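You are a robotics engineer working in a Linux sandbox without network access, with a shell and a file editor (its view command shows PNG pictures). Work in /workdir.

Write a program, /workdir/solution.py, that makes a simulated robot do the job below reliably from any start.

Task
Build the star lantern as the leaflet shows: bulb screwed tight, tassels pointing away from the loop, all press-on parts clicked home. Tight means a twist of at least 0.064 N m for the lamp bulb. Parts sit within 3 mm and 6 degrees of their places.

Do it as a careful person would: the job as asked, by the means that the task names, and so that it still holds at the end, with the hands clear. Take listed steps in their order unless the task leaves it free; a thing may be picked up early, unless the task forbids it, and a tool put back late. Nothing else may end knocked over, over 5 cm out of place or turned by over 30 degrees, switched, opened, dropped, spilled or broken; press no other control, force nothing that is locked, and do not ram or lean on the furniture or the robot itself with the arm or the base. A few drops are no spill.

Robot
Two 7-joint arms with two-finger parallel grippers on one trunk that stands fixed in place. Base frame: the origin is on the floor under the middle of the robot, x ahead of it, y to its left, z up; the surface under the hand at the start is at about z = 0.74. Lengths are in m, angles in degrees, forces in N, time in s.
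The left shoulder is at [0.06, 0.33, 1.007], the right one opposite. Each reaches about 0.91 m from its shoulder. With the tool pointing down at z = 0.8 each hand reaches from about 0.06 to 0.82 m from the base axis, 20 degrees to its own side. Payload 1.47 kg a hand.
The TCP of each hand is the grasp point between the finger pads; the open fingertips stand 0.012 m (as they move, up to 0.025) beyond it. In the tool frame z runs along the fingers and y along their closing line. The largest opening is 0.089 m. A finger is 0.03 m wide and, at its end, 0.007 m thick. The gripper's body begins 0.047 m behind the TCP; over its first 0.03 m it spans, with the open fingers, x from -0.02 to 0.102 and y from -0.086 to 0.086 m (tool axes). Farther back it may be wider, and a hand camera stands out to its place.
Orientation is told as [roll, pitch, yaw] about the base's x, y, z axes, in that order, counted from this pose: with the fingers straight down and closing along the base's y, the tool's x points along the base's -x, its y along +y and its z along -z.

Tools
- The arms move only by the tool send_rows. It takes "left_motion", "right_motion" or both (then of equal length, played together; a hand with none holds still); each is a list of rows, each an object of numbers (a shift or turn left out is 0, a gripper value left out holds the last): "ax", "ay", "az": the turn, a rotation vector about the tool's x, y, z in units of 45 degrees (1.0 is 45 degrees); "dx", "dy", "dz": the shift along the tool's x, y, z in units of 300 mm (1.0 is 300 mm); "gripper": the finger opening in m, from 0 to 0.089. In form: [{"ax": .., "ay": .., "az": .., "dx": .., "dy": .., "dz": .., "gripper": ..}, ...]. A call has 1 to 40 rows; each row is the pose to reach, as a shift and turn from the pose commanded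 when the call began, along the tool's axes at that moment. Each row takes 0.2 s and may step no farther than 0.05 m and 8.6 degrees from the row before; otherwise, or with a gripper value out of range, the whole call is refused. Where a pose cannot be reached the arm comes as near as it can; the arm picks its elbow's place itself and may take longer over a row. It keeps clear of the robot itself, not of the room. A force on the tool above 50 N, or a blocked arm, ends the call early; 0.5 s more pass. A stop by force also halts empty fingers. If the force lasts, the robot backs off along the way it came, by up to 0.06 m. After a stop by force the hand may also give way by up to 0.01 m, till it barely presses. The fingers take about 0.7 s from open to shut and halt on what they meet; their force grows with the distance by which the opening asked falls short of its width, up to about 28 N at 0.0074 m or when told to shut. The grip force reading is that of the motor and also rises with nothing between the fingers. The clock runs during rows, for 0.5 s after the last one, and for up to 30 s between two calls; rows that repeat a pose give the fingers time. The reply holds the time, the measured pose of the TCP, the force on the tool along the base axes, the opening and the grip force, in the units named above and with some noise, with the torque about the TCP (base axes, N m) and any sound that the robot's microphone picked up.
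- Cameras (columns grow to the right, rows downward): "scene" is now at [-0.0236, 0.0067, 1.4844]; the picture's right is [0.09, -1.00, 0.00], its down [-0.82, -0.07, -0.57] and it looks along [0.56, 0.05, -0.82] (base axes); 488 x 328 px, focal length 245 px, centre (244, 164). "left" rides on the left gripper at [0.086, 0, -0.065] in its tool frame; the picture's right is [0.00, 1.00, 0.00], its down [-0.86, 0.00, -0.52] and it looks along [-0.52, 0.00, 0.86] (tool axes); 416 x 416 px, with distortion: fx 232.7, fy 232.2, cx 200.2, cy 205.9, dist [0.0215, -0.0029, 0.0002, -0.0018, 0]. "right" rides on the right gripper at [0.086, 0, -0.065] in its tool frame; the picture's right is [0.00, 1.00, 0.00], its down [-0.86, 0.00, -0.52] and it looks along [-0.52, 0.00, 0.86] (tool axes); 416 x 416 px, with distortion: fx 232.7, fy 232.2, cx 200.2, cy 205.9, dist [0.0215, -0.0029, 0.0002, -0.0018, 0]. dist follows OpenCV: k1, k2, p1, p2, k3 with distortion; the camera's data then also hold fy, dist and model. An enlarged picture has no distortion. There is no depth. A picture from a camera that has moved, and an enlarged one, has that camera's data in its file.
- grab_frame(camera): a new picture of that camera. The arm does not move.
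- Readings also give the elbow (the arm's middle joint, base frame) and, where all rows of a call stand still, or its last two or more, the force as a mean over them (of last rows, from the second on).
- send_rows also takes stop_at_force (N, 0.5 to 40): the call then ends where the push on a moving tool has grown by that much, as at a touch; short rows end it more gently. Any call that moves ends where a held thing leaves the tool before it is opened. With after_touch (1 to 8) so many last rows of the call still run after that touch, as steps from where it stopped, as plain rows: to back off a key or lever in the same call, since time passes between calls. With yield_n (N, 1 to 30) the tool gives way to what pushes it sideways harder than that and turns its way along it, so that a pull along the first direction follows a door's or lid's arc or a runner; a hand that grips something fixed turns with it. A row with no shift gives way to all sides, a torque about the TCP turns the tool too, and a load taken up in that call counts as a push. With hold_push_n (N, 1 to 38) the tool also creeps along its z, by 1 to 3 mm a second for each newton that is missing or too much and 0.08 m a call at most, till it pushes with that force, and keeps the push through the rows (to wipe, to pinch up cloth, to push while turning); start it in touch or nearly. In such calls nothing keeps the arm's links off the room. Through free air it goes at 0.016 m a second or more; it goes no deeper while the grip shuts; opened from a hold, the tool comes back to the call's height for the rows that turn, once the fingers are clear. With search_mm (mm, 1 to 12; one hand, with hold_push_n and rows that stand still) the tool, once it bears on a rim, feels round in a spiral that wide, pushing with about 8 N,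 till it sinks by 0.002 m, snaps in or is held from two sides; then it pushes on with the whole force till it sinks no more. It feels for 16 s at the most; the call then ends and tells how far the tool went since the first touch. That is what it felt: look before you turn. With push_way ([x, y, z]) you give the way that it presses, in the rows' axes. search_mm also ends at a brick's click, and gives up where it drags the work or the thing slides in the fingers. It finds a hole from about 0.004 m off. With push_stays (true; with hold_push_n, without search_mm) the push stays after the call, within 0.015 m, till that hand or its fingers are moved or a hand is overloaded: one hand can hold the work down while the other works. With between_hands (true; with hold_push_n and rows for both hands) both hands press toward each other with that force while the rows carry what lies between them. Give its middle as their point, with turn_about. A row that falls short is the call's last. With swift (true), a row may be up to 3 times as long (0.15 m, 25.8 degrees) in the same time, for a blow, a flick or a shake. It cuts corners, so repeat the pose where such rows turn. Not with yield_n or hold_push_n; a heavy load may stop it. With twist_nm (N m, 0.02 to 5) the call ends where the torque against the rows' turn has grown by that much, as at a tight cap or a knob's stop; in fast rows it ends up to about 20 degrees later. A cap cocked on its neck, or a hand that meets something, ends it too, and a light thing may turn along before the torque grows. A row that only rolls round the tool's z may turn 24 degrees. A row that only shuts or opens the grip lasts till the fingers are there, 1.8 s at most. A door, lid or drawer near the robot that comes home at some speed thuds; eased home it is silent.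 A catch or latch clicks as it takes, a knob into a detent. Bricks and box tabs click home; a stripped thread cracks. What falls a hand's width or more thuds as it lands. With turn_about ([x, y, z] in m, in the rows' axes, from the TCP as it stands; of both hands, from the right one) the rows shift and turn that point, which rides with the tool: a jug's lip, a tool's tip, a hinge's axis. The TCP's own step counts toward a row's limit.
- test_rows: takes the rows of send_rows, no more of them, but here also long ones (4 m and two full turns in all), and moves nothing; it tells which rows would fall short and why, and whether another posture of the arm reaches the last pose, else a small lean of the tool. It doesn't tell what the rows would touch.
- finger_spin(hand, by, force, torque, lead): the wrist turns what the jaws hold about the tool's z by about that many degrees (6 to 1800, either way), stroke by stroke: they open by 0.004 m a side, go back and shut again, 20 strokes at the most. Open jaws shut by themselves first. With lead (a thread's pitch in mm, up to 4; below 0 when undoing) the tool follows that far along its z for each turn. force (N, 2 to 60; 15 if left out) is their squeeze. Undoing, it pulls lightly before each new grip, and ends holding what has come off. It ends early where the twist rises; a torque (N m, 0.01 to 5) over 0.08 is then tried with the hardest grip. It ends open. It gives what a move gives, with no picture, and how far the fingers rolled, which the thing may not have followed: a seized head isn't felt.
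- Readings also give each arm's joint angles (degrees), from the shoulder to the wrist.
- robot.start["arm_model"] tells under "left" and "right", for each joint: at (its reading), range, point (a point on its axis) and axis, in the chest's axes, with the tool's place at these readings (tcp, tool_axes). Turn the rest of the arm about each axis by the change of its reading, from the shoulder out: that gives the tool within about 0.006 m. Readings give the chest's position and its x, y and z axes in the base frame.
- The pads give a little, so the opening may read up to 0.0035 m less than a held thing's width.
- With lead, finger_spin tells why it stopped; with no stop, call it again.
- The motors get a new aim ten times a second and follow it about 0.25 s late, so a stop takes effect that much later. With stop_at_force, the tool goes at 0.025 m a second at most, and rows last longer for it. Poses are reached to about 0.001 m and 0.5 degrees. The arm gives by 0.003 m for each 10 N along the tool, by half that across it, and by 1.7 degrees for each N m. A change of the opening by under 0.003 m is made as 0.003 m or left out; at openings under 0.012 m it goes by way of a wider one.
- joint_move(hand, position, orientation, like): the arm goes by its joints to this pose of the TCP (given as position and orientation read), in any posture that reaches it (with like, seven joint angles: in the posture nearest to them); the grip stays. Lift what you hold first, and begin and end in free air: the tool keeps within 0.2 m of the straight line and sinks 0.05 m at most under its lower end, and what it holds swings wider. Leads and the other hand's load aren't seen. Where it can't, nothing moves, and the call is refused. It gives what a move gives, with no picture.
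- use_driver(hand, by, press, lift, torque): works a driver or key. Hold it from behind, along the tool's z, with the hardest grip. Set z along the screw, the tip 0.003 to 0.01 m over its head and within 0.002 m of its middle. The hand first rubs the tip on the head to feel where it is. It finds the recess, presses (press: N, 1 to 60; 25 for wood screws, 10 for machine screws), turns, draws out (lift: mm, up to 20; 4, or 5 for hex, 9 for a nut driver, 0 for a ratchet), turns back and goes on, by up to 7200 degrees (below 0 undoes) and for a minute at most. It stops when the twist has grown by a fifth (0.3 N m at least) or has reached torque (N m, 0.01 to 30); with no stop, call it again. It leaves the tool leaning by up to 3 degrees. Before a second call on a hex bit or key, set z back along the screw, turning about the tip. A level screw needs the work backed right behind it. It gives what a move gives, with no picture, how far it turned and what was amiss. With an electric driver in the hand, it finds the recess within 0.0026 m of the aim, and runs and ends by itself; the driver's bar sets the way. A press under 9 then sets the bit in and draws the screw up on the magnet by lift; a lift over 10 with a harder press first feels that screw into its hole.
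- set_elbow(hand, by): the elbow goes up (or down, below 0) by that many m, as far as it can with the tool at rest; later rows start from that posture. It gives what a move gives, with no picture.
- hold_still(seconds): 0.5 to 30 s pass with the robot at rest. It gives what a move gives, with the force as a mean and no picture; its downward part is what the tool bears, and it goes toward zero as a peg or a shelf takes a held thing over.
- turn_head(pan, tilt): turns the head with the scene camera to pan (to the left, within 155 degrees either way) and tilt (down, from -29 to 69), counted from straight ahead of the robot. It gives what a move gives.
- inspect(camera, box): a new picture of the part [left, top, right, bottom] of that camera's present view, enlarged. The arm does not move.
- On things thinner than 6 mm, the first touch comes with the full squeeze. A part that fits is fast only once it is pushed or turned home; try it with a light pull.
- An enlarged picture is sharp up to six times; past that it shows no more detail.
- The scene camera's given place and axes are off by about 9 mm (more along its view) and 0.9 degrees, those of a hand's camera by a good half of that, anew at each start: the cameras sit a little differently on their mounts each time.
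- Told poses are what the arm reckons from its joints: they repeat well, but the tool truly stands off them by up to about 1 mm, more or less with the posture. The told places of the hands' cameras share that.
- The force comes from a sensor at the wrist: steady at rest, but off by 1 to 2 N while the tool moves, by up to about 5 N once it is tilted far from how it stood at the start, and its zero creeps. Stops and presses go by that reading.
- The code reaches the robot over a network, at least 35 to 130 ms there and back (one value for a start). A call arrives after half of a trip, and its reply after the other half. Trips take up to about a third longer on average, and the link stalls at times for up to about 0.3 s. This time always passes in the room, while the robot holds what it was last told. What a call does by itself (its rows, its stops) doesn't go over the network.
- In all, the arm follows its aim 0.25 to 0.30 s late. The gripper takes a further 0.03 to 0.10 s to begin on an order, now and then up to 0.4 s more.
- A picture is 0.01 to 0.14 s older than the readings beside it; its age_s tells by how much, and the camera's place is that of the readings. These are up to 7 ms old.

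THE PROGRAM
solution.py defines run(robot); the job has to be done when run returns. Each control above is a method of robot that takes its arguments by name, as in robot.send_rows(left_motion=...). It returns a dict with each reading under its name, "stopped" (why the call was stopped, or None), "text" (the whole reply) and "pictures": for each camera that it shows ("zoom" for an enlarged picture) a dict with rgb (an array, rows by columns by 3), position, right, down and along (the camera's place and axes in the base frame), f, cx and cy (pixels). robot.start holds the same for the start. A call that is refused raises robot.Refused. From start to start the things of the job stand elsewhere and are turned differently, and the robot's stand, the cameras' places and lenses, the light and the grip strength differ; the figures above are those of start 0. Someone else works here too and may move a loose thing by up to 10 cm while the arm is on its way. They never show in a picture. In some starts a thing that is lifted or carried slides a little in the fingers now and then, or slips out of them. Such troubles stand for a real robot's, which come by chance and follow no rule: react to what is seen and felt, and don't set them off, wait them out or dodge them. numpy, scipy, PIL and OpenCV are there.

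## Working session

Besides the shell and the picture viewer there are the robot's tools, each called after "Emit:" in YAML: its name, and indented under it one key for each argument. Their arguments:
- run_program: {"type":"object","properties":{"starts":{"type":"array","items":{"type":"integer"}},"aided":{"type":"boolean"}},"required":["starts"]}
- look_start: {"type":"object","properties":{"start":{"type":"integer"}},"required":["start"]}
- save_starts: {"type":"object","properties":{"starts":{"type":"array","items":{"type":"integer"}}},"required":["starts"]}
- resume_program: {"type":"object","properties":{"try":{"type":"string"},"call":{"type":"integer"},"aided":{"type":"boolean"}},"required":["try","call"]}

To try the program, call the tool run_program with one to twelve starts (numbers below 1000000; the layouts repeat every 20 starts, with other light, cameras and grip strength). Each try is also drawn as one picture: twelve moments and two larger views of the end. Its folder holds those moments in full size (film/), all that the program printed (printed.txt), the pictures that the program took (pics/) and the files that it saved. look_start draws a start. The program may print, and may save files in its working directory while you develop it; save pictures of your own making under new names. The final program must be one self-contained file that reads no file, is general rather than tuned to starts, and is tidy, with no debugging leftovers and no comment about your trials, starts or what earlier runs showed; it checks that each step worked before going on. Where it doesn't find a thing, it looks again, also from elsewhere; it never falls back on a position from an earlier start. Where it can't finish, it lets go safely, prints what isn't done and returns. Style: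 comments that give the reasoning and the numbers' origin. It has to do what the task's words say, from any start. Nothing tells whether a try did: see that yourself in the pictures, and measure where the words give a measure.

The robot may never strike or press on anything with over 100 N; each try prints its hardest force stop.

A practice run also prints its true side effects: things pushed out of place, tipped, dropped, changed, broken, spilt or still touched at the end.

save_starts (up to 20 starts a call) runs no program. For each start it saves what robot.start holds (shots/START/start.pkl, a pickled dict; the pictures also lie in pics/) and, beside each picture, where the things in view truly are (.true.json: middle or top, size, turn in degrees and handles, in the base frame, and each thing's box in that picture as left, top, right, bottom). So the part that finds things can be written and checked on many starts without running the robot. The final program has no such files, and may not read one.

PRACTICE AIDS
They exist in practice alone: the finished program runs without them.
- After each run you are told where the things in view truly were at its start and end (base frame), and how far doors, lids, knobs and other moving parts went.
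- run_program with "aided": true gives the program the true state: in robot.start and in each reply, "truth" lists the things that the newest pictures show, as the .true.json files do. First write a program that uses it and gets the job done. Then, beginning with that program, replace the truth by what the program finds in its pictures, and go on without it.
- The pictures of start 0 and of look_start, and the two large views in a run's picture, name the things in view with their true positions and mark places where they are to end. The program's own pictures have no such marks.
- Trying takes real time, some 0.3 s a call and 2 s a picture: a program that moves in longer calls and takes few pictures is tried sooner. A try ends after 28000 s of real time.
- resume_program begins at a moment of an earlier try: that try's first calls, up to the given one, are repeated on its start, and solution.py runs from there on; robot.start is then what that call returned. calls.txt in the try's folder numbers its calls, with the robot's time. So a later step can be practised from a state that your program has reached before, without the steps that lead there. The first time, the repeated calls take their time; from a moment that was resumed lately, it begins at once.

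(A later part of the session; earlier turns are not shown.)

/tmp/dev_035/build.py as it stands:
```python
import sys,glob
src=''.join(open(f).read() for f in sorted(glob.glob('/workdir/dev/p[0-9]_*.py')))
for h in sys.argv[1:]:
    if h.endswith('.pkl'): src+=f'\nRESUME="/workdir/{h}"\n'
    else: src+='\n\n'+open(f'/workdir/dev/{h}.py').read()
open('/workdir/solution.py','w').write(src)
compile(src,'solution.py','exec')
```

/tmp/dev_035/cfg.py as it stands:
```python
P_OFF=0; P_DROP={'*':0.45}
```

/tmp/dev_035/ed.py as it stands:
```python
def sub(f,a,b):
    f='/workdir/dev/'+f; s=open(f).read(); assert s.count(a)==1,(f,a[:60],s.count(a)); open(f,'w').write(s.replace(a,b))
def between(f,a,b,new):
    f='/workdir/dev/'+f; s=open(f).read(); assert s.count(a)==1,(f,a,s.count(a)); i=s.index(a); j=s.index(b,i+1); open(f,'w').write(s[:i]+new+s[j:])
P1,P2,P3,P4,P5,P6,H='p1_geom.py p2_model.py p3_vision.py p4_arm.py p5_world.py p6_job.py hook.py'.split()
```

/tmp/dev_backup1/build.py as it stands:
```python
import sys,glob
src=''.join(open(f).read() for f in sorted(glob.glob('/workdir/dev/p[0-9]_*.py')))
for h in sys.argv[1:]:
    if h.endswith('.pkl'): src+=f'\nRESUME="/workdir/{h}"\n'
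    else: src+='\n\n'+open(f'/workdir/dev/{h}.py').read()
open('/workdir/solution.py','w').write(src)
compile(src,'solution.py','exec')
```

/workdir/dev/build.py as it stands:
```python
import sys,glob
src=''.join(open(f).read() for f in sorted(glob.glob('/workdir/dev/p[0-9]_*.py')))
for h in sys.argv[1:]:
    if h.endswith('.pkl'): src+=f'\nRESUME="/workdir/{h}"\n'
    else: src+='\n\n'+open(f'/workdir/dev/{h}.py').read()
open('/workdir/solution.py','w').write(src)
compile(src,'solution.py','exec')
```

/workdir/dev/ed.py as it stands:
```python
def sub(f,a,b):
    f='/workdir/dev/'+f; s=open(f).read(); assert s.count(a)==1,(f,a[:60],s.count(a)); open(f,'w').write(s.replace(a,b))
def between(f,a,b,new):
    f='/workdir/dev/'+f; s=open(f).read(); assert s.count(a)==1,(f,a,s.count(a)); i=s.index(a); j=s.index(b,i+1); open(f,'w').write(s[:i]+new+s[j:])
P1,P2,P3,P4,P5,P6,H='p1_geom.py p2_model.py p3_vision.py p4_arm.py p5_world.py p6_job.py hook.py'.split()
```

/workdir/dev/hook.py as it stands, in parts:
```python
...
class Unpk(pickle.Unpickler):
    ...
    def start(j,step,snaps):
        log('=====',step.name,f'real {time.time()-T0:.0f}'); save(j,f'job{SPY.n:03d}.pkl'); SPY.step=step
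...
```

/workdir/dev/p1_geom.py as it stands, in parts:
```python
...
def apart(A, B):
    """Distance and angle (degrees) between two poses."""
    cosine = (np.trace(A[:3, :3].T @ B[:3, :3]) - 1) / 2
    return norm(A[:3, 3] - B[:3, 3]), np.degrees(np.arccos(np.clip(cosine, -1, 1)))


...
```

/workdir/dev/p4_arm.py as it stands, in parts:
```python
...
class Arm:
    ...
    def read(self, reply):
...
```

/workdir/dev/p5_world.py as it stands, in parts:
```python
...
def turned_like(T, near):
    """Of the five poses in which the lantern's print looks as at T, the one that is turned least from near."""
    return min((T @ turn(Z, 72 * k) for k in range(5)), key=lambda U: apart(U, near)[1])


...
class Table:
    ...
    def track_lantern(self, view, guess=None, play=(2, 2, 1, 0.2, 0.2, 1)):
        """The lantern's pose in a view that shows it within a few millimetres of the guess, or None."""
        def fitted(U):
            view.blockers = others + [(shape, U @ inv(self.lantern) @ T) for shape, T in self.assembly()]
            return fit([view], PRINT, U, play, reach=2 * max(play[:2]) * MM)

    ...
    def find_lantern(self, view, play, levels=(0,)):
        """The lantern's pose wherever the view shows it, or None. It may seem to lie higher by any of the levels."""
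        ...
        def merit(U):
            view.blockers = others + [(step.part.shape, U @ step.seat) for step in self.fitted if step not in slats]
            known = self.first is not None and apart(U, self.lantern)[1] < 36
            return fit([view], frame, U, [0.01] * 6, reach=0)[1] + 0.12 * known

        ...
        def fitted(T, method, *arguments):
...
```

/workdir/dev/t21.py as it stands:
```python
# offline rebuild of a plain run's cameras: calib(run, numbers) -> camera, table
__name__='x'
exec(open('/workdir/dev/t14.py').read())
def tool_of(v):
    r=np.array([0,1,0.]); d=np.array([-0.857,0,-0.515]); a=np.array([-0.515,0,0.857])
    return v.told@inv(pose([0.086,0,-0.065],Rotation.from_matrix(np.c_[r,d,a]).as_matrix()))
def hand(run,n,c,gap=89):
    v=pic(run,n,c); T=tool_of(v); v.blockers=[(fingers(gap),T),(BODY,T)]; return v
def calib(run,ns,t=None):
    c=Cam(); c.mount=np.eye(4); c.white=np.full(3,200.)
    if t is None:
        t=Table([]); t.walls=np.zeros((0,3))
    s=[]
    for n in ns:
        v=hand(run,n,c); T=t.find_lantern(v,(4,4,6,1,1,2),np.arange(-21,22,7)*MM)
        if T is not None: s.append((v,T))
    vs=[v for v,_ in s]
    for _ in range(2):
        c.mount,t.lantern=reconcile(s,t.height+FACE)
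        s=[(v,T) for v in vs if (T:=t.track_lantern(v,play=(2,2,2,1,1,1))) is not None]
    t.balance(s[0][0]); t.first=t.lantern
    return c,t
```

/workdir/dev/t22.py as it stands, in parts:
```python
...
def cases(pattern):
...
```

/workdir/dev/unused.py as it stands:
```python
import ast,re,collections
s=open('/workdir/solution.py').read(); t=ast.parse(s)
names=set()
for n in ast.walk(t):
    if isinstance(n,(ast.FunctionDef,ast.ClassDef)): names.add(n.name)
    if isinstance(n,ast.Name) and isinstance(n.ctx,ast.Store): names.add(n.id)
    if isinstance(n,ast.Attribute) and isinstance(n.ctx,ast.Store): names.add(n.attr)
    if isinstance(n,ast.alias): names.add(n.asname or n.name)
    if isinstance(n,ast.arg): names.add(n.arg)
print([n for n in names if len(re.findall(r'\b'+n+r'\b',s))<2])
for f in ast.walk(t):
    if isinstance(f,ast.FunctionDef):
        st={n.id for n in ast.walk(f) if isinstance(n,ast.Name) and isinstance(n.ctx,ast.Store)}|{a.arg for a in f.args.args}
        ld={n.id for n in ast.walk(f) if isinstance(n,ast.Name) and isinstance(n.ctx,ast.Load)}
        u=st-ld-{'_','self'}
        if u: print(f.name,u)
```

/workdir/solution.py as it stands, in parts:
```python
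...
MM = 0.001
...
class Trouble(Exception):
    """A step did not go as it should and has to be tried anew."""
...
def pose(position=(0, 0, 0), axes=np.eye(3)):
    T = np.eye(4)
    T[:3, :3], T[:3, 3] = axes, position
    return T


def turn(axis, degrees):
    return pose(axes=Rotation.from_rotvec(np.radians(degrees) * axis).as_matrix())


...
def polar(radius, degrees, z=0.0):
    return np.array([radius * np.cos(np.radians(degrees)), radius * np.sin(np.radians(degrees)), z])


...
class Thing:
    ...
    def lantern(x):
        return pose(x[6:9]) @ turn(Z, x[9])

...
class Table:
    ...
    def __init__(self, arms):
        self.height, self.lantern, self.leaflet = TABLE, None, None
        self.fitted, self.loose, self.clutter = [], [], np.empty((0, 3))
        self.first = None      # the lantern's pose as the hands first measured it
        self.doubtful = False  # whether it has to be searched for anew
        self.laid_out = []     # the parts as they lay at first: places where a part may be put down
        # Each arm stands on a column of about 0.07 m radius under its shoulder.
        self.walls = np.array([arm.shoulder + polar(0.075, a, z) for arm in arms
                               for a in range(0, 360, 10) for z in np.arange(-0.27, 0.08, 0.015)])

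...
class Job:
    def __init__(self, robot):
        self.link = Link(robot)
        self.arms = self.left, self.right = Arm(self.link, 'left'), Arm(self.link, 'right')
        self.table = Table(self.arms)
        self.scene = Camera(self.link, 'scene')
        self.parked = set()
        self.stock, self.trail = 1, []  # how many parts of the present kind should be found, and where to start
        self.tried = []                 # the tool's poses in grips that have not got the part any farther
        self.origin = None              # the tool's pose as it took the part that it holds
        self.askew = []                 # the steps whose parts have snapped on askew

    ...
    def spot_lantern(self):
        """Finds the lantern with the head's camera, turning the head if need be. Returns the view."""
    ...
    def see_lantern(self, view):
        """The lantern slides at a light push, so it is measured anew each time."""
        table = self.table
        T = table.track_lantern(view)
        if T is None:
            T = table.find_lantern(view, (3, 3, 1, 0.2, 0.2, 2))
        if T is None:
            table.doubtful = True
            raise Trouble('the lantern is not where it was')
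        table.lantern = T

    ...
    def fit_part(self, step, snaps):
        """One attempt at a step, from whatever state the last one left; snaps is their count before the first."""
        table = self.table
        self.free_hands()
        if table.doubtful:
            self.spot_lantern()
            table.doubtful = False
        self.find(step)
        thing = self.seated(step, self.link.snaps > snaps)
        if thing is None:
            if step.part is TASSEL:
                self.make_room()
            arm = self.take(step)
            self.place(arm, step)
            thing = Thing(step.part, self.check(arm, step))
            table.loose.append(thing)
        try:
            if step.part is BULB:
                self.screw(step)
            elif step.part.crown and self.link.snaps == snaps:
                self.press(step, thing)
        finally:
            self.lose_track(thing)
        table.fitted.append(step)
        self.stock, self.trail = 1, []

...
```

View /workdir/pics/m.png

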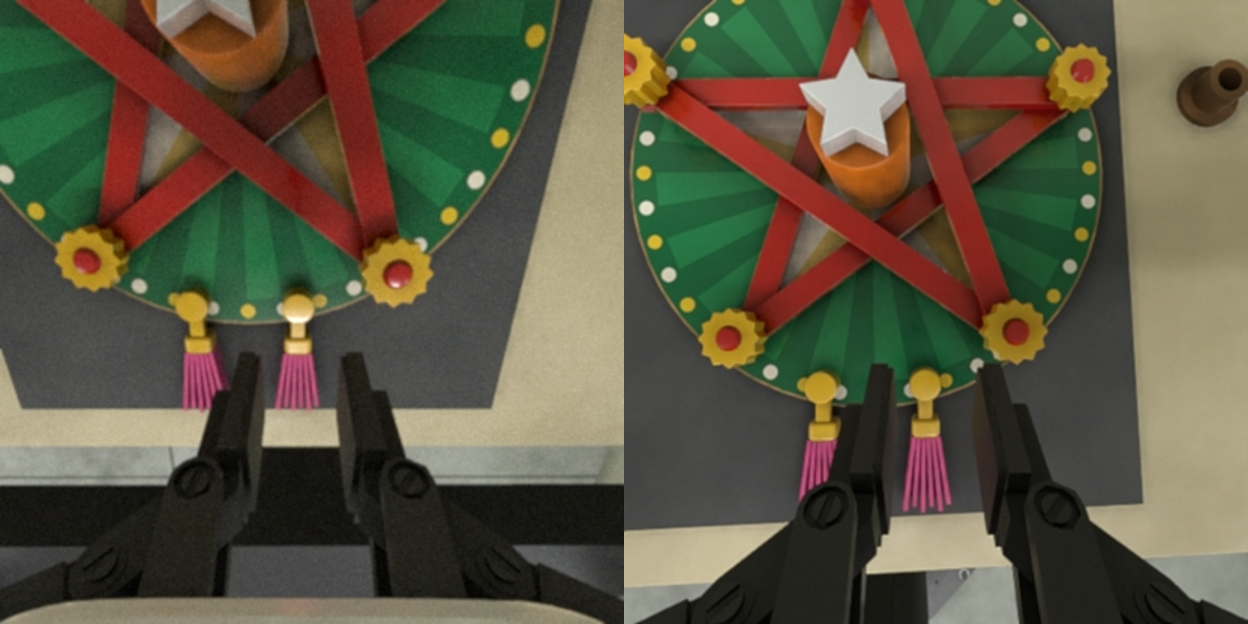

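```bash
cd /workdir; cat dev/cfg.py; cat dev/inj.py; cat dev/sum.py
```

```text
P_OFF=0; P_DROP={'*':0}; P_YAW=0; P_END=0; P_LANT=0
SPINS={0.0:180,0.15:-115,-0.05:160,0.1:103,0.05:-175}; SPIN_AT=9
# dev only: provoked misses and drops, to practise the recovery
def inject():
    rng=np.random.default_rng(int(abs(SPY.start['left_position'][0])*1e6)+SPY.start['pictures']['scene']['rgb'].sum()%1000); done=set()
    ota=Job.take_aim
    def take_aim(j,arm,step):
        T=ota(j,arm,step)
        if step not in done and step.part is not SLAT and rng.random()<P_OFF:
            done.add(step); d=polar(rng.uniform(1,2.2),rng.uniform(0,360)); log('INJECT off',d.round(1)[:2]); T=pose(d*MM)@T
        return T
    Job.take_aim=take_aim
    ogo=Job.go_over; dropped=set()
    def go_over(j,arm,step):
        first=step not in dropped; dropped.add(step)
        if not(first and rng.random()<P_DROP.get(step.part.name,P_DROP['*'])): return ogo(j,arm,step)
        q0=arm.joints.copy(); u=min(1,rng.uniform(0.1,1.4))
        _,poses,q1=j.choose(arm,j.seatings(step,inv(arm.held[1]),arm.gap,j.table.obstacles()))
        q=q0+(q1-q0)*u; T=arm.chain.forward(q)[0]
        if u==1 or T[0,3]<0.33 or T[0,3]>0.68: ogo(j,arm,step)
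        else:
            try: j.travel(arm,T,q)
            except Trouble: ogo(j,arm,step)
        log('INJECT drop',(arm.pose[:3,3]/MM).round()); arm.send([arm.aim]*3,min(.089,arm.gap+.014)); arm.send([arm.aim],0)
    Job.go_over=go_over
EXTRA.append(inject)
def inject2():
    rng=np.random.default_rng(SPY.start['pictures']['scene']['rgb'].sum()%1000); done=set()
    ota=Job.take_aim
    def take_aim(j,arm,step):
        T=ota(j,arm,step)
        if step not in done and step.part in (STAR,TASSEL,ROSETTE) and rng.random()<P_YAW:
            done.add(step); a=rng.choice([-1,1])*rng.uniform(5,11); log('INJECT yaw',round(a)); P=pose((j.table.lantern@step.seat)[:3,3]); T=P@turn(Z,a)@inv(P)@T
        if step not in done and step.part is SLAT and rng.random()<P_END:
            done.add(step); e=rng.choice([-1,1]); log('INJECT end',e); P=pose(apply(j.table.lantern@step.seat,e*.119*X)); T=P@turn(Z,1.0)@inv(P)@T
        return T
    Job.take_aim=take_aim
    otk=Job.take; moved=set()
    def take(j,step):
        arm=otk(j,step)
        if step not in moved and rng.random()<P_LANT:
            moved.add(step); d=polar(rng.uniform(.02,.07),rng.uniform(0,360)); a=rng.uniform(-20,20); log('INJECT lantern',(d/MM).round(),round(a)); j.table.lantern=pose(d)@j.table.lantern@turn(Z,a)
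        return arm
    Job.take=take
EXTRA.append(inject2)
def inject3():
    ofp=Job.fit_part; done=[]
    def fit_part(j,step,snaps):
        a=SPINS.get(round(j.table.first[1,3],2)+0.0) if j.table.first is not None else None
        if step is STEPS[SPIN_AT] and a and not done:
            done.append(1); log('INJECT spin',a); n=int(np.ceil(abs(a)/46))
            for _ in range(n): j.drag(j.table.lantern@turn(Z,a/n)@inv(j.table.lantern))
            j.table.first=j.table.lantern
        return ofp(j,step,snaps)
    Job.fit_part=fit_part
EXTRA.append(inject3)
# python dev/sum.py RUN... : one line per attempt
import sys,re
for r in sys.argv[1:]:
    print('##',r); line=''
    for l in open(f'/workdir/runs/{r}/log.txt'):
        m=re.match(r'\[(\d+) (\d+)s\] +(.*)',l)
        if not m: print(l.rstrip()); continue
        n,t,s=m.groups(); w=s.split(); num=lambda x:[float(v) for v in re.findall(r'-?\d+\.?\d*',x)]
        if w[0]=='=====': print(line); line=f"{n} {s[6:s.index(' real')]}:"
        elif w[0]=='plan': g=num(s[s.index('grip'):]); line+=f" {'L' if ' left ' in s else 'R'}{'TURN' if 'TURN' in s else ''}(ln{g[4]:.0f},t{g[6]:.0f})"
        elif w[0]=='held': c=num(s[s.index('change'):]); line+=f" h{w[1][1:4]}"+(f"~{max(map(abs,c[:3])):.0f}mm/{max(map(abs,c[3:6])):.0f}" if max(map(abs,c[:6]))>2.5 else '')
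        elif w[0]=='lower' and w[1]=='False': line+=f" v{num(s)[2]:.1f}"
        elif w[0]=='check': c=num(s[s.index(' 0.'):]); line+=f" ok{c[0]:.2f}/{c[1]:.2f}".replace('0.','.')+(f"z{c[4]:.1f}" if 'slat' not in s else '')
        elif w[0]=='heard:': line+=' *'+' '.join(w[1:])
        elif w[0]=='bear': line+=f" b{w[1]}"
        elif w[0]=='search': line+=' S('+' '.join(w[1:])+')'
        elif w[0]=='lantern' and (float(w[1])<.7 or max(map(abs,num(s)[1:]))>3): line+=f" LANT{w[1]}/{max(map(abs,num(s)[1:])):.0f}"
        elif w[0]=='TROUBLE': line+=' !!'+' '.join(x for x in w[1:] if not x[0].isdigit() or '.' not in x)[:70]
        elif w[0]=='hunt': line+=' hunt('+(' '.join(f'{v:.0f}' for v in num(s[s.index('->'):s.index('best')])))+(' IN' if 'in place' in s else '')+' '+s[s.index('best')+5:][:4]+')'
        elif w[0]=='room': line+=' ROOM '+' '.join(w[1:])
        elif w[0]=='lost': line+=' lost:'+','.join(w[1:])
        elif w[0]=='close': line+=f' close{w[1]}/{w[2][2:]}'
        elif w[0]=='laid': line+=' laid'+str([int(v) for v in num(s)]).replace(', ',' ')
        elif w[0]=='gathered': line+=' G'+str(len(re.findall(r"\('",s)))+s[s.index('missing')+7:].replace("'",'').replace(' ','').replace('[]','')
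        elif w[0] in('FINAL','end','Traceback','INJECT'): line+=('\n' if w[0]!='INJECT' else ' ')+s
    print(line)
```

```bash
cd /workdir && cat >> dev/inj.py <<'EOF'
def inject4():
    rng=np.random.default_rng(SPY.start['pictures']['scene']['rgb'].sum()%1000+7)
    opl=Job.place
    def place(j,arm,step):
        opl(j,arm,step)
        if rng.random()<P_DRAG:
            d=polar(rng.uniform(.005,.015),rng.uniform(0,360)); a=rng.uniform(-3,3); log('INJECT drag',(d/MM).round()[:2],round(a)); j.table.lantern=pose(d)@j.table.lantern@turn(Z,a)
    Job.place=place
EXTRA.append(inject4)
EOF
cat > dev/cfg.py <<'EOF'
P_OFF=0.5; P_DROP={'*':0}; P_YAW=0; P_END=0; P_LANT=0.1; P_DRAG=0.5
SPINS={}; SPIN_AT=9
CAP=1000
EOF
python dev/build.py && cp solution.py keep/v4.py && python dev/build.py hook inj cfg
```

```text
(no output)
```

Emit:
run_program:
  starts: [347,52,54,59]
  aided: true

```text
start 347: the program ran to its end; ended at 962 s after 534 calls; force stops 0; side effects: none; picture: runs/055_start347/film.png
truly, at the start (base frame, m): lantern back middle [0.579, 0.05, 0.766], turned -90.0 degrees; star slat middle [0.49, 0.272, 0.757], turned -4.0 degrees; star slat middle [0.533, 0.321, 0.757], turned 0.0 degrees; star slat middle [0.537, 0.365, 0.757], turned 0.0 degrees; star slat middle [0.567, 0.402, 0.757], turned 0.0 degrees; star slat middle [0.614, 0.5, 0.743], turned -22.0 degrees; spacer bead middle [0.587, -0.215, 0.749], turned 45.0 degrees; rosette middle [0.483, -0.17, 0.748], turned 15.0 degrees; rosette middle [0.6, -0.427, 0.748], turned -160.0 degrees; rosette middle [0.44, -0.266, 0.748], turned -161.0 degrees; rosette middle [0.767, -0.196, 0.748], turned 108.0 degrees; rosette middle [0.534, -0.268, 0.748], turned 69.0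 degrees; lamp bulb middle [0.639, -0.294, 0.752], turned -37.0 degrees; lamp shade middle [0.781, -0.277, 0.764], turned 177.0 degrees; centre star middle [0.37, -0.202, 0.747], turned 116.0 degrees; tassel middle [0.434, -0.361, 0.749], turned -174.0 degrees
truly, at the end (base frame, m): lantern back middle [0.578, 0.049, 0.766], turned -90.0 degrees; star slat middle [0.579, 0.086, 0.753], turned -18.0 degrees; star slat middle [0.536, 0.027, 0.759], turned -54.0 degrees; star slat middle [0.606, 0.049, 0.765], turned 90.0 degrees; star slat middle [0.535, 0.072, 0.771], turned -126.0 degrees; star slat middle [0.579, 0.012, 0.777], turned -162.0 degrees; spacer bead middle [0.692, 0.049, 0.765], turned -28.0 degrees; rosette middle [0.692, 0.049, 0.789], turned 89.0 degrees; rosette middle [0.466, -0.024, 0.789], turned -90.0 degrees; rosette middle [0.466, 0.123, 0.77], turned 121.0 degrees; lamp bulb middle [0.567, 0.049, 0.774], turned -83.0 degrees; lamp shade middle [0.567, 0.049, 0.782], turned -90.0 degrees; centre star middle [0.565, 0.051, 0.812], turned 54.0 degrees; tassel middle [0.404, 0.08, 0.753], turned -90.0 degrees; tassel middle [0.404, 0.021, 0.753], turned -91.0 degrees
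bead: the lantern is not where it was
rosette 4: the lantern is not where it was
The lantern is built.

start 52: the program ran to its end; ended at 1067 s after 582 calls; force stops 0; side effects: none; picture: runs/055_start52/film.png
truly, at the start (base frame, m): lantern back middle [0.579, 0.0, 0.766], turned -90.0 degrees; star slat middle [0.568, 0.204, 0.757], turned 1.0 degrees; star slat middle [0.536, 0.26, 0.757], turned -6.0 degrees; star slat middle [0.537, 0.315, 0.757], turned 0.0 degrees; star slat middle [0.529, 0.359, 0.757], turned 0.0 degrees; star slat middle [0.506, 0.445, 0.751], turned -17.0 degrees; spacer bead middle [0.568, -0.525, 0.749], turned 161.0 degrees; rosette middle [0.388, 0.043, 0.75], turned -2.0 degrees; rosette middle [0.426, -0.409, 0.748], turned 81.0 degrees; rosette middle [0.655, -0.365, 0.748], turned -27.0 degrees; rosette middle [0.557, -0.35, 0.748], turned -145.0 degrees; rosette middle [0.54, -0.237, 0.748], turned -161.0 degrees; lamp bulb middle [0.381, -0.115, 0.754], turned 26.0 degrees; lamp shade middle [0.777, -0.225, 0.764], turned -84.0 degrees; centre star middle [0.7, -0.268, 0.747], turned 103.0 degrees; tassel middle [0.595, -0.46, 0.749], turned -96.0 degrees
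truly, at the end (base frame, m): lantern back middle [0.57, -0.002, 0.766], turned -92.0 degrees; star slat middle [0.572, 0.035, 0.753], turned 160.0 degrees; star slat middle [0.528, -0.024, 0.759], turned -56.0 degrees; star slat middle [0.598, -0.003, 0.765], turned 89.0 degrees; star slat middle [0.529, 0.021, 0.771], turned -128.0 degrees; star slat middle [0.57, -0.038, 0.777], turned -164.0 degrees; spacer bead middle [0.684, -0.005, 0.765], turned 69.0 degrees; rosette middle [0.684, -0.005, 0.789], turned -123.0 degrees; rosette middle [0.456, -0.073, 0.789], turned 89.0 degrees; rosette middle [0.601, 0.116, 0.783], turned 58.0 degrees; rosette middle [0.594, -0.122, 0.777], turned -121.0 degrees; rosette middle [0.46, 0.074, 0.77], turned -92.0 degrees; lamp bulb middle [0.559, -0.002, 0.774], turned 96.0 degrees; lamp shade middle [0.559, -0.002, 0.782], turned 148.0 degrees; centre star middle [0.557, -0.003, 0.812], turned 124.0 degrees; tassel middle [0.395, -0.028, 0.753], turned -91.0 degrees
slat 3: the slat slipped out of the fingers
rosette 1: the lantern is not where it was
rosette 3: the lantern is not where it was
rosette 4: the lantern is not where it was
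rosette 5: the lantern is not where it was
The lantern is built.

start 54: the program ran to its end; ended at 1146 s after 587 calls; force stops 0; side effects: none; picture: runs/055_start54/film.png
truly, at the start (base frame, m): lantern back middle [0.529, 0.15, 0.766], turned -90.0 degrees; star slat middle [0.441, 0.33, 0.743], turned -1.0 degrees; star slat middle [0.481, 0.412, 0.757], turned 4.0 degrees; star slat middle [0.487, 0.465, 0.757], turned 0.0 degrees; star slat middle [0.49, 0.5, 0.757], turned 1.0 degrees; star slat middle [0.522, 0.598, 0.743], turned 0.0 degrees; spacer bead middle [0.644, -0.224, 0.749], turned -2.0 degrees; rosette middle [0.59, -0.139, 0.748], turned -54.0 degrees; rosette middle [0.571, -0.238, 0.748], turned 17.0 degrees; rosette middle [0.358, -0.115, 0.748], turned -130.0 degrees; rosette middle [0.404, -0.17, 0.748], turned -177.0 degrees; rosette middle [0.301, -0.042, 0.748], turned -177.0 degrees; lamp bulb middle [0.282, 0.036, 0.752], turned 32.0 degrees; lamp shade middle [0.71, -0.108, 0.764], turned -163.0 degrees; centre star middle [0.417, -0.386, 0.747], turned 108.0 degrees; tassel middle [0.563, -0.384, 0.749], turned -14.0 degrees
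truly, at the end (base frame, m): lantern back middle [0.527, 0.151, 0.766], turned -90.0 degrees; star slat middle [0.528, 0.187, 0.753], turned -18.0 degrees; star slat middle [0.484, 0.128, 0.759], turned -55.0 degrees; star slat middle [0.554, 0.15, 0.765], turned 90.0 degrees; star slat middle [0.484, 0.173, 0.771], turned 53.0 degrees; star slat middle [0.527, 0.114, 0.777], turned -163.0 degrees; rosette middle [0.415, 0.225, 0.77], turned -29.0 degrees; rosette middle [0.414, 0.078, 0.789], turned 30.0 degrees; rosette middle [0.553, 0.032, 0.777], turned -60.0 degrees; rosette middle [0.555, 0.269, 0.783], turned 120.0 degrees; rosette middle [0.641, 0.15, 0.789], turned 90.0 degrees; lamp shade middle [0.516, 0.151, 0.782], turned -91.0 degrees; centre star middle [0.514, 0.152, 0.812], turned 54.0 degrees; tassel middle [0.352, 0.122, 0.753], turned -90.0 degrees; tassel middle [0.353, 0.182, 0.753], turned -89.0 degrees
slat 2: the slat 2 is not seen in its place
slat 3: the slat 3 is not seen in its place
rosette 4: the rosette 4 is not seen in its place
tassel 2: the tassel slipped out of the fingers
tassel 2: the tassel slipped out of the fingers
tassel 2: the tassel has to be laid down anew first
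The lantern is built.

start 59: the program ran to its end; ended at 1099 s after 573 calls; force stops 0; side effects: none; picture: runs/055_start59/film.png
truly, at the start (base frame, m): lantern back middle [0.529, 0.0, 0.766], turned -90.0 degrees; star slat middle [0.487, 0.207, 0.757], turned 4.0 degrees; star slat middle [0.525, 0.262, 0.757], turned -4.0 degrees; star slat middle [0.487, 0.315, 0.757], turned 0.0 degrees; star slat middle [0.479, 0.359, 0.757], turned 0.0 degrees; star slat middle [0.586, 0.436, 0.754], turned 13.0 degrees; spacer bead middle [0.674, -0.255, 0.749], turned 4.0 degrees; rosette middle [0.59, -0.324, 0.748], turned -27.0 degrees; rosette middle [0.295, -0.111, 0.749], turned -68.0 degrees; rosette middle [0.53, -0.301, 0.748], turned -154.0 degrees; rosette middle [0.362, -0.221, 0.748], turned 56.0 degrees; rosette middle [0.311, -0.279, 0.748], turned 121.0 degrees; lamp bulb middle [0.476, -0.226, 0.752], turned 144.0 degrees; lamp shade middle [0.734, -0.388, 0.764], turned 81.0 degrees; centre star middle [0.632, -0.472, 0.747], turned 132.0 degrees; tassel middle [0.416, -0.301, 0.749], turned 60.0 degrees
truly, at the end (base frame, m): lantern back middle [0.528, 0.001, 0.766], turned -91.0 degrees; star slat middle [0.529, 0.038, 0.753], turned -18.0 degrees; star slat middle [0.485, -0.021, 0.759], turned -54.0 degrees; star slat middle [0.556, 0.0, 0.765], turned 89.0 degrees; star slat middle [0.486, 0.024, 0.771], turned -127.0 degrees; star slat middle [0.529, -0.036, 0.777], turned -163.0 degrees; spacer bead middle [0.641, 0.0, 0.765], turned 32.0 degrees; rosette middle [0.556, 0.12, 0.783], turned 59.0 degrees; rosette middle [0.642, 0.0, 0.789], turned -151.0 degrees; rosette middle [0.554, -0.118,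 0.777], turned -150.0 degrees; rosette middle [0.416, 0.076, 0.77], turned 61.0 degrees; rosette middle [0.415, -0.071, 0.789], turned 120.0 degrees; lamp bulb middle [0.517, 0.001, 0.774], turned 170.0 degrees; lamp shade middle [0.517, 0.001, 0.782], turned -76.0 degrees; centre star middle [0.517, -0.001, 0.812], turned -162.0 degrees; tassel middle [0.353, -0.027, 0.753], turned -90.0 degrees
rosette 4: the rosette 4 is not seen in its place
rosette 5: the lantern is not where it was
star: the star is not seen in its place
tassel 1: the lantern is not where it was
The lantern is built.
```

```bash
cd /workdir && python dev/build.py && python dev/sum.py 055_start347 055_start54 055_start59 | cut -c1-330; grep -h FINAL runs/055_start52/log.txt
```

```text
## 055_start347
 G16
38 bulb: R(ln64,t26) h.98 INJECT off [-1.4 -0.6] v6.6 INJECT drag [-4. -3.] 1 ok.83/.95z5.6 ok.83/.91z-0.1
70 shade: R(ln64,t25) h.93 INJECT off [ 1.5 -0.7] v8.4 h.93 v3.4 b16 ok.58/.95z0.2 v5.4 *snap b42
123 slat 1: L(ln0,t0) h.85 ok.74/.64
143 slat 2: L(ln0,t0) h.85 ok.73/.73
161 slat 3: L(ln0,t1) h.83 ok.68/.66
181 slat 4: L(ln0,t1) h.80 ok.76/.63
203 bead: R(ln-16,t16) INJECT lantern [-25.  21.   0.] 17 h.85 !!the lantern is not where it was see_lantern
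218 bead: v6.7 laid[435 -112 744 0 0 -60 17] hunt(437 -114 742 -0 1 -110 0.94) R(ln24,t25) h.89 v3.3 ok.79/.97z0.5
253 slat 5: L(ln0,t0) v0.7 h.81 v1.3 ok.73/.68
276 rosette 1: R(ln24,t24) h.77 INJECT off [1.6 0.8] v10.3 h.76 v3.8 h.73 *snap b16 ok.73/.92z1.4
309 rosette 2: R(ln16,t17) h.77 v3.0 h.70 *snap b16 ok.73/.92z0.4
336 rosette 3: R(ln0,t1) h.72 v3.9 h.75 *snap b16 ok.80/.91z0.1
359 rosette 4: R(ln24,t24) h.76~5mm/5 INJECT off [-1.2  0.4] v7.7 h.82~4mm/0 v4.1 h.81 *snap b16 INJECT drag [-13.  -1.] 0 !!the lantern is not where it was see_lantern
392 rosette 4: hunt(604 166 775 -0 -0 15 IN 0.84)
404 rosette 5: R(ln0,t1) h.77 v3.0 h.71 *snap b16 ok.78/.94z0.5
427 star: R(ln-8,t7) h.87 INJECT off [1.6 0.3] v11.1 h.88 v4.5 h.85 *snap b16 INJECT drag [-8.  3.] 1 LANT0.96/8 ok.85/.95z2.3
455 tassel 1: ROOM None cpu 0.0 ROOM None cpu 0.0 ROOM None cpu 0.0 R(ln0,t0) h.87~4mm/1 v7.8 h.85 b16 ok.87/.85z-0.5 v3.3 *snap b42
494 tassel 2: ROOM None cpu 0.0 ROOM None cpu 0.0 ROOM None cpu 0.0 R(ln0,t2) h.83 v2.5 h.82 b16 ok.88/.87z-0.7 v3.1 *snap b42
FINAL bulb:[0,0,0] shade:[0,0,1] slat 1:[0,0,0]y0 slat 2:[0,1,0]y0 slat 3:[0,0,0]y0 slat 4:[-1,0,0]y0 bead:[0,0,0] slat 5:[0,0,0]y0 rosette 1:[0,0,-1]y-1 rosette 2:[0,1,-2]y1 rosette 3:[-1,0,-1]y-1 rosette 4:[0,0,-1]y0 rosette 5:[0,0,-1]y0 star:[-2,2,2]y0 tassel 1:[1,1,-1]y0 tassel 2:[1,61,-1]y0
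end real 1031
## 055_start54
 !!out of the right arm's reach visit G16
37 bulb: L(ln56,t34) h.91 INJECT off [-0.7 -0.8] v7.5 INJECT drag [ 3. -8.] 0 LANT0.66/18 ok.37/.89z6.1 LANT0.90/18 ok.73/.89z-0.5
68 shade: R(ln64,t25) h.90 v3.2 b16 INJECT drag [-1. -6.] 3 LANT0.92/5 ok.54/.90z-0.2 v5.2 *snap b42
110 slat 1: L(ln0,t2) v1.8 h.85 ok.76/.62
129 slat 2: L(ln0,t0) h.87 INJECT drag [-7.  2.] -1 LANT0.65/10 !!the slat 2 is not seen in its place check
147 slat 2: hunt(487 122 756 -0 0 -45 IN 0.76) hunt(487 122 755 -0 0 -45 IN 0.78)
160 slat 3: L(ln0,t0) INJECT lantern [10. 43.  0.] 15 h.89~2mm/3 LANT0.88/35 h.81~3mm/1 INJECT drag [ 1. -6.] 2 LANT0.70/11 !!the slat 3 is not seen in its place check
180 slat 3: hunt(553 144 762 0 -0 81 IN 0.75) hunt(553 144 762 -1 -0 81 IN 0.84)
193 slat 4: L(ln0,t0) v1.1 h.84 LANT0.87/9 h.87 v1.7 INJECT drag [ 9. -5.] 2 LANT0.87/8 ok.74/.64
214 bead: R(ln24,t24) h.95 INJECT off [-1.5  0.5] v36.4 h.92 v3.0 INJECT drag [ 4. -3.] 2 LANT0.84/4 ok.71/.94z2.8
239 slat 5: L(ln0,t1) h.87~3mm/3 INJECT drag [-5. 10.] -2 LANT0.89/10 ok.75/.66
263 rosette 1: R(ln24,t24) h.86 v4.3 h.81 *snap b16 ok.65/.90z2.3
288 rosette 2: R(ln8,t8) h.80 INJECT off [ 0.1 -2.1] v9.8 h.78 v2.5 h.78 *snap b16 ok.67/.89z0.5
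318 rosette 3: R(ln-8,t8) h.70 v3.7 h.75 *snap b16 ok.54/.93z0.9
340 rosette 4: R(ln32,t32) h.87 h.88 *snap b16 INJECT drag [ 1. -6.] 1 LANT0.81/10 !!the rosette 4 is not seen in its place check
365 rosette 4: hunt(572 263 775 -0 -0 5 IN 0.82)
374 rosette 5: R(ln0,t1) h.70 LANT0.89/9 h.75 v4.2 h.77 *snap b16 ok.69/.90z0.8
401 star: R(ln-16,t16) h.86 INJECT off [ 1.7 -1.2] v12.2 h.84 v5.3 h.85 *snap b16 ok.67/.95z2.5
431 tassel 1: ROOM None cpu 0.0 ROOM None cpu 0.0 ROOM None cpu 0.0 R(ln8,t7) INJECT lantern [ 17. -12.   0.] 15 h.83~1mm/4 LANT0.90/16 h.81 INJECT off [1.  0.6] v7.8 h.83 b16 INJECT drag [-11.  -7.] 1 LANT0.88/12 ok.74/.75z2.8 v3.3 *snap b42
473 tassel 2: ROOM None cpu 0.0 ROOM None cpu 0.0 ROOM None cpu 0.0 R(ln8,t8) *thud !!the tassel slipped out of the fingers read
487 tassel 2: hunt(582 -118 746 1 -0 -112 0.81) ROOM None cpu 0.0 ROOM None cpu 0.0 ROOM None cpu 0.0 R(ln8,t8) !!the tassel slipped out of the fingers read
507 tassel 2: hunt(584 -103 746 1 0 -108 0.82) ROOM None cpu 0.0 ROOM None cpu 0.0 ROOM None cpu 0.0 RTURN(ln-11,t11) !!the tassel has to be laid down anew first take
527 tassel 2: v4.1 laid[572 -353 747 0 0 -105 11] hunt(571 -353 746 -4 -0 -102 0.77) hunt(572 -352 745 -2 4 -103 0.00) ROOM None cpu 0.0 ROOM None cpu 0.0 ROOM None cpu 0.0 R(ln8,t9) h.80 h.79 b16 ok.87/.84z-1.0 v3.7 *snap b42
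FINAL bulb:[0,0,0] shade:[0,0,1] slat 1:[0,-1,0]y0t180 slat 2:[-1,0,0]y-1 slat 3:[-1,-1,0]y0 slat 4:[-1,-1,0]y-1 bead:[0,-2,0] slat 5:[-1,0,0]y-1 rosette 1:[0,-1,-1]y0 rosette 2:[0,1,-2]y1 rosette 3:[-2,0,-1]y0 rosette 4:[0,-1,-1]y0 rosette 5:[-1,0,-1]y0 star:[-2,1,2]y0 tassel 1:[0,-59,-1]y0 tassel 2:[0,1,-1]y0
end real 1329
## 055_start59
 G16
39 bulb: R(ln64,t27) h.95 INJECT off [-1.5  1.2] v7.6 ok.77/.90z5.8 ok.84/.91z-1.0
70 shade: R(ln64,t30) h.91 INJECT off [-1.1  1.4] v8.9 h.91 v3.0 b16 INJECT drag [ 7. -2.] 2 LANT0.96/7 ok.69/.86z-0.2 v3.8 *snap b42
117 slat 1: L(ln0,t0) v0.3 h.89 INJECT drag [ -6. -12.] 2 LANT0.88/11 ok.84/.73
138 slat 2: L(ln0,t0) h.86 v2.5 ok.81/.65
156 slat 3: L(ln0,t0) v0.9 h.85 ok.71/.69
175 slat 4: L(ln0,t1) h.90 ok.74/.70
195 bead: R(ln8,t8) h.99 INJECT off [-1.3 -0.9] v36.7 h.98 v3.1 ok.79/.95z0.5
223 slat 5: LTURN(ln3,t0) L(ln0,t17) h.86 ok.76/.68
253 rosette 1: R(ln-16,t16) h.73 v3.6 h.75 *snap b16 ok.68/.91z0.9
278 rosette 2: R(ln-8,t8) h.81 INJECT off [ 0.2 -1.4] v9.7 h.79 v2.3 h.77 *snap b16 ok.73/.88z0.1
306 rosette 3: R(ln0,t1) h.73 v3.2 h.71 *snap b16 INJECT drag [11. -9.] -3 LANT0.92/12 ok.75/.88z0.2
329 rosette 4: R(ln8,t9) h.83 v3.1 h.81 *snap b16 INJECT drag [ 6. -5.] 2 LANT0.80/11 !!the rosette 4 is not seen in its place check
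351 rosette 4: hunt(574 112 775 -0 0 6 IN 0.85)
360 rosette 5: R(ln-16,t16) h.72 LANT0.94/9 h.75 v3.8 h.76 *snap b16 INJECT drag [ 1. -8.] 2 !!the lantern is not where it was see_lantern
386 rosette 5: hunt(415 -72 782 -0 0 15 IN 0.88)
397 star: R(ln0,t1) h.86 v5.4 h.87 *snap b16 INJECT drag [-5. -1.] -2 LANT0.82/11 !!the star is not seen in its place check
419 star: hunt(516 0 806 -0 0 9 IN 0.91)
428 tassel 1: ROOM None cpu 0.0 ROOM None cpu 0.0 ROOM None cpu 0.0 R(ln-8,t8) close0.04/2 hunt(347 -209 747 2 -3 -35 0.72) hunt(344 -209 757 176 -1 -28 0.43) R(ln8,t5) INJECT lantern [-47.  35.   0.] 0 h.84~4mm/1 !!the lantern is not where it was see_lantern
464 tassel 1: v1.4 laid[637 -507 744 0 0 96 10] hunt(640 -505 746 -5 -4 96 0.80) ROOM None cpu 0.0 ROOM None cpu 0.0 ROOM None cpu 0.0 R(ln-8,t8) h.83 v9.6 h.83 INJECT off [ 1.  -0.1] v3.1 h.83 b16 ok.88/.88z1.9 v2.3 *snap b42
524 tassel 2: ROOM None cpu 0.0 ROOM None cpu 0.0 ROOM None cpu 0.0 R(ln-8,t7) INJECT lantern [-19. -53.   0.] 2 h.82 LANT0.97/53 h.83 INJECT off [-1.4 -1.5] v10.2 h.83 v3.4 h.82 b16 ok.88/.87z1.6 v1.8 *snap b42
FINAL bulb:[0,0,0] shade:[0,0,1] slat 1:[-1,0,0]y1 slat 2:[0,0,0]y1 slat 3:[0,-1,0]y0 slat 4:[0,0,0]y0 bead:[-1,1,0] slat 5:[1,0,0]y0 rosette 1:[0,1,-1]y0 rosette 2:[-1,0,-2]y2 rosette 3:[0,0,-1]y1 rosette 4:[-2,1,-1]y0 rosette 5:[0,0,-1]y1 star:[0,-2,2]y1 tassel 1:[-1,-61,-1]y1 tassel 2:[0,-1,-1]y1
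end real 1240
[581 1067s] FINAL bulb:[0,0,0] shade:[0,0,1] slat 1:[0,0,0]y0 slat 2:[1,-1,0]y0 slat 3:[0,0,0]y1t180 slat 4:[0,-1,0]y0 bead:[0,1,0] slat 5:[0,1,0]y0 rosette 1:[0,1,-1]y-1 rosette 2:[-1,-1,-2]y0 rosette 3:[1,0,-1]y1 rosette 4:[-1,0,-1]y0 rosette 5:[1,-1,-1]y1 star:[-2,-1,2]y0 tassel 1:[-2,-62,-1]y1 tassel 2:[1,-2,-1]y1
```

```bash
cd /workdir; cat > dev/t23.py <<'EOF'
# tracker under shifts of the guess: right / none / wrong
import sys; arg=sys.argv[1:]; sys.argv=sys.argv[:1]
exec(open('/workdir/dev/t22.py').read())
rng=np.random.default_rng(1); tally={'right':0,'none':0,'wrong':0}; t0=time.time()
for f,v,t in cases(arg[0]):
    true=t.lantern
    for k in range(int(arg[1])):
        d=polar(rng.uniform(.003,.012),rng.uniform(0,360)); t.lantern=pose(d)@true@turn(Z,rng.uniform(-3,3)+(k==0)*rng.uniform(-15,15)); T=t.track_lantern(v)
        if T is None: T=t.find_lantern(v,(3,3,1,.2,.2,2))
        r='none' if T is None else 'right' if np.less(apart(T,true),(1.5*MM,1)).all() else 'wrong'; tally[r]+=1
        if r=='wrong': print(f[9:],six(inv(true)@T).round(1))
print(tally,round(time.time()-t0))
EOF
(timeout 560 python dev/t23.py 'runs/051_start[579]' 4 > /tmp/o1 2>&1 &  timeout 560 python dev/t23.py 'runs/048_start*' 4 > /tmp/o2 2>&1; wait); cat /tmp/o1 /tmp/o2
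```

```text
start5/v068_check.pkl [  0.1   0.    0.1  -0.   -0.  -27. ]
start5/v184_check.pkl [ 0. -0.  0. -0. -0.  9.]
start7/v154_check.pkl [-0.5  0.4  0.1  0.  -0.   9.3]
start7/v172_check.pkl [ 0. -0. -0.  0. -0. 18.]
start7/v268_check.pkl [ 0.  0.  0. -0.  0.  9.]
start7/v355_check.pkl [ 0.  -0.1 -0.1 -0.  -0.  27. ]
start7/v431_check.pkl [ -0.    0.    0.2  -0.   -0.  -27. ]
start9/v158_check.pkl [ 0. -0.  0. -0.  0. -9.]
start9/v196_check.pkl [ 0.  0. -0. -0.  0. 27.]
start9/v236_check.pkl [  0.1  -0.1   0.    0.   -0.  -36. ]
start9/v447_check.pkl [ 0.1 -0.  -0.   0.   0.   9. ]
start9/v471_check.pkl [-0.  0.  0.  0.  0. -9.]
start9/v495_check.pkl [-0.  0.  0. -0. -0. 27.]
{'right': 119, 'none': 8, 'wrong': 13} 134
start16/v077_check.pkl [ 0.2  0.  -0.1  0.   0.1 -8.9]
start16/v155_check.pkl [-0. -0.  0.  0.  0.  9.]
start16/v191_check.pkl [ 0.2 -0.  -0.1 -0.  -0.  18. ]
start16/v191_check.pkl [ 0.2 -0.2 -0.2 -0.  -0.   9. ]
start16/v258_check.pkl [  0.   -0.1  -0.1   0.    0.  -36. ]
start16/v383_check.pkl [ 0.2  0.3 -0.1 -0.1  0.1  9.1]
start18/v162_check.pkl [ 0.   0.1  0.  -0.  -0.  -9. ]
start18/v198_check.pkl [ 0.   0.1  0.2 -0.  -0.  -9. ]
start18/v257_check.pkl [-0.  -0.1 -0.1  0.   0.  27. ]
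start18/v280_check.pkl [-0.  0.  0. -0.  0.  9.]
start18/v386_check.pkl [-0.   0.1 -0.  -0.   0.   9. ]
start3/v074_check.pkl [ -0.2  -0.3  -0.3   0.   -0.  -18. ]
start3/v074_check.pkl [ -0.2   0.   -0.1   0.   -0.1 -17.9]
start3/v181_check.pkl [ -0.3  -0.2  -0.4  -0.   -0.  -27. ]
start3/v218_check.pkl [ 0.2  0.1  0.1 -0.   0.1 18. ]
start3/v314_check.pkl [-0.1  0.  -0.   0.  -0.  -8.9]
start3/v338_check.pkl [ 0.   0.   0.3 -0.  -0.   9.1]
start3/v383_check.pkl [-0.4  0.6 -0.4 -0.1 -0.   9. ]
start3/v383_check.pkl [ -0.3   0.1  -0.1   0.   -0.  -36.1]
start3/v447_check.pkl [  0.3   0.9   0.4  -0.1  -0.  -27.1]
{'right': 121, 'none': 15, 'wrong': 20} 135
```

```bash
cd /workdir && cat > /tmp/e.py <<'EOF'
exec(open('/workdir/dev/ed.py').read())
between(P5,"        others = view.blockers\n        T, found = fitted(","    def find_lantern(self",'''        def merit(result):
            return result[1] + 0.06 * (apart(result[0], guess)[1] < 4.5)

        others, guess = view.blockers, self.lantern if guess is None else guess
        best, start = fitted(guess), None
        # Each dot may pass for a neighbour, as when the lantern has turned with the bulb. So it is tried at each
        # multiple of their spacing, until none fits better.
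        while start is None or merit(best) > merit(start) + 0.03:
            start = best
            best = max([start] + [fitted(start[0] @ turn(Z, angle)) for angle in range(-36, 36, 9) if angle], key=merit)
        view.blockers = others
        return turned_like(best[0], guess) if best[1] > 0.55 else None

''')
EOF
python /tmp/e.py; (timeout 560 python dev/t23.py 'runs/051_start[579]' 4 > /tmp/o1 2>&1 &  timeout 560 python dev/t23.py 'runs/048_start*' 4 > /tmp/o2 2>&1; wait); cat /tmp/o1 /tmp/o2
```

```text
start9/v236_check.pkl [ 0.  -0.1 -0.  -0.  -0.   9. ]
{'right': 131, 'none': 8, 'wrong': 1} 146
start16/v258_check.pkl [ 0.  -0.1  0.   0.  -0.   9. ]
start18/v280_check.pkl [ 0.   0.   0.1  0.   0.  -9. ]
{'right': 141, 'none': 13, 'wrong': 2} 155
```

```bash
cd /workdir && cat > /tmp/e.py <<'EOF'
exec(open('/workdir/dev/ed.py').read())
sub(P5,"        self.doubtful = False  # whether it has to be searched for anew\n","")
sub(P5,"        self.first = None      # the lantern's pose as the hands first measured it\n        self.laid_out = []     # the parts","        self.first = None   # the lantern's pose as the hands first measured it\n        self.laid_out = []  # the parts")
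sub(P6,"            table.doubtful = True\n            raise Trouble('the lantern is not","            raise Trouble('the lantern is not")
sub(P6,'''        if table.doubtful:
            self.spot_lantern()
            table.doubtful = False
''','''        if self.begun is step:  # what went wrong may have moved the lantern, and only the head sees all of it
            self.spot_lantern()
        self.begun = step
''')
sub(P6,"        self.askew = []                 # the steps whose","        self.begun = None               # the step that was tried last\n        self.askew = []                 # the steps whose")
EOF
python /tmp/e.py; python dev/build.py && python dev/unused.py; awk 'length>120' solution.py; grep -n doubtful solution.py dev/*.py | head; sed -n '/def track_lantern/,/def balance/p' solution.py
```

```text
[]
outline {'eye'}
    def track_lantern(self, view, guess=None, play=(2, 2, 1, 0.2, 0.2, 1)):
        """The lantern's pose in a view that shows it within a few millimetres of the guess, or None."""
        def fitted(U):
            view.blockers = others + [(shape, U @ inv(self.lantern) @ T) for shape, T in self.assembly()]
            return fit([view], PRINT, U, play, reach=2 * max(play[:2]) * MM)

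        def merit(result):
            return result[1] + 0.06 * (apart(result[0], guess)[1] < 4.5)

        others, guess = view.blockers, self.lantern if guess is None else guess
        best, start = fitted(guess), None
        # Each dot may pass for a neighbour, as when the lantern has turned with the bulb. So it is tried at each
        # multiple of their spacing, until none fits better.
        while start is None or merit(best) > merit(start) + 0.03:
            start = best
            best = max([start] + [fitted(start[0] @ turn(Z, angle)) for angle in range(-36, 36, 9) if angle], key=merit)
        view.blockers = others
        return turned_like(best[0], guess) if best[1] > 0.55 else None

    def find_lantern(self, view, play, levels=(0,)):
        """The lantern's pose wherever the view shows it, or None. It may seem to lie higher by any of the levels."""
        T, score = likeliest(search_lantern(view, (0.15, -0.45), (0.9, 0.45), self.height + FACE + z) for z in levels)
        if score < 0.2:
            return None
        if self.lantern is None:
            self.lantern = T
        T = self.track_lantern(view, turned_like(T, self.lantern), play)
        return None if T is None else self.track_lantern(view, self.right_way_round(view, T), play)

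    def right_way_round(self, view, T):
        """T, turned as the posts, collars, pegs and slats demand: unlike the print, they don't repeat every 72 degrees.

        The true turn scores 0.1 to 0.4 more than the others. Once it is known, it takes that much to overrule it.
        """
        def merit(U):
            view.blockers = others + [(step.part.shape, U @ step.seat) for step in self.fitted if step not in slats]
            known = self.first is not None and apart(U, self.lantern)[1] < 36
            return fit([view], frame, U, [0.01] * 6, reach=0)[1] + 0.12 * known

        others, slats = view.blockers, [step for step in self.fitted if step.part is SLAT]
        frame = Shape(*FITTINGS.pieces, *(SLAT.shape.placed(step.seat)[0] for step in slats))
        T = max((T @ turn(Z, 72 * k) for k in range(5)), key=merit)
        view.blockers = others
        return T

    def balance(self, view):
```

```bash
cd /workdir && cat > dev/cfg.py <<'EOF'
P_OFF=0.4; P_DROP={'*':0.1}; P_YAW=0; P_END=0; P_LANT=0.1; P_DRAG=0.6
SPINS={}; SPIN_AT=9
CAP=1100
EOF
python dev/build.py && cp solution.py keep/v5.py && python dev/build.py hook inj cfg
```

```text
(no output)
```

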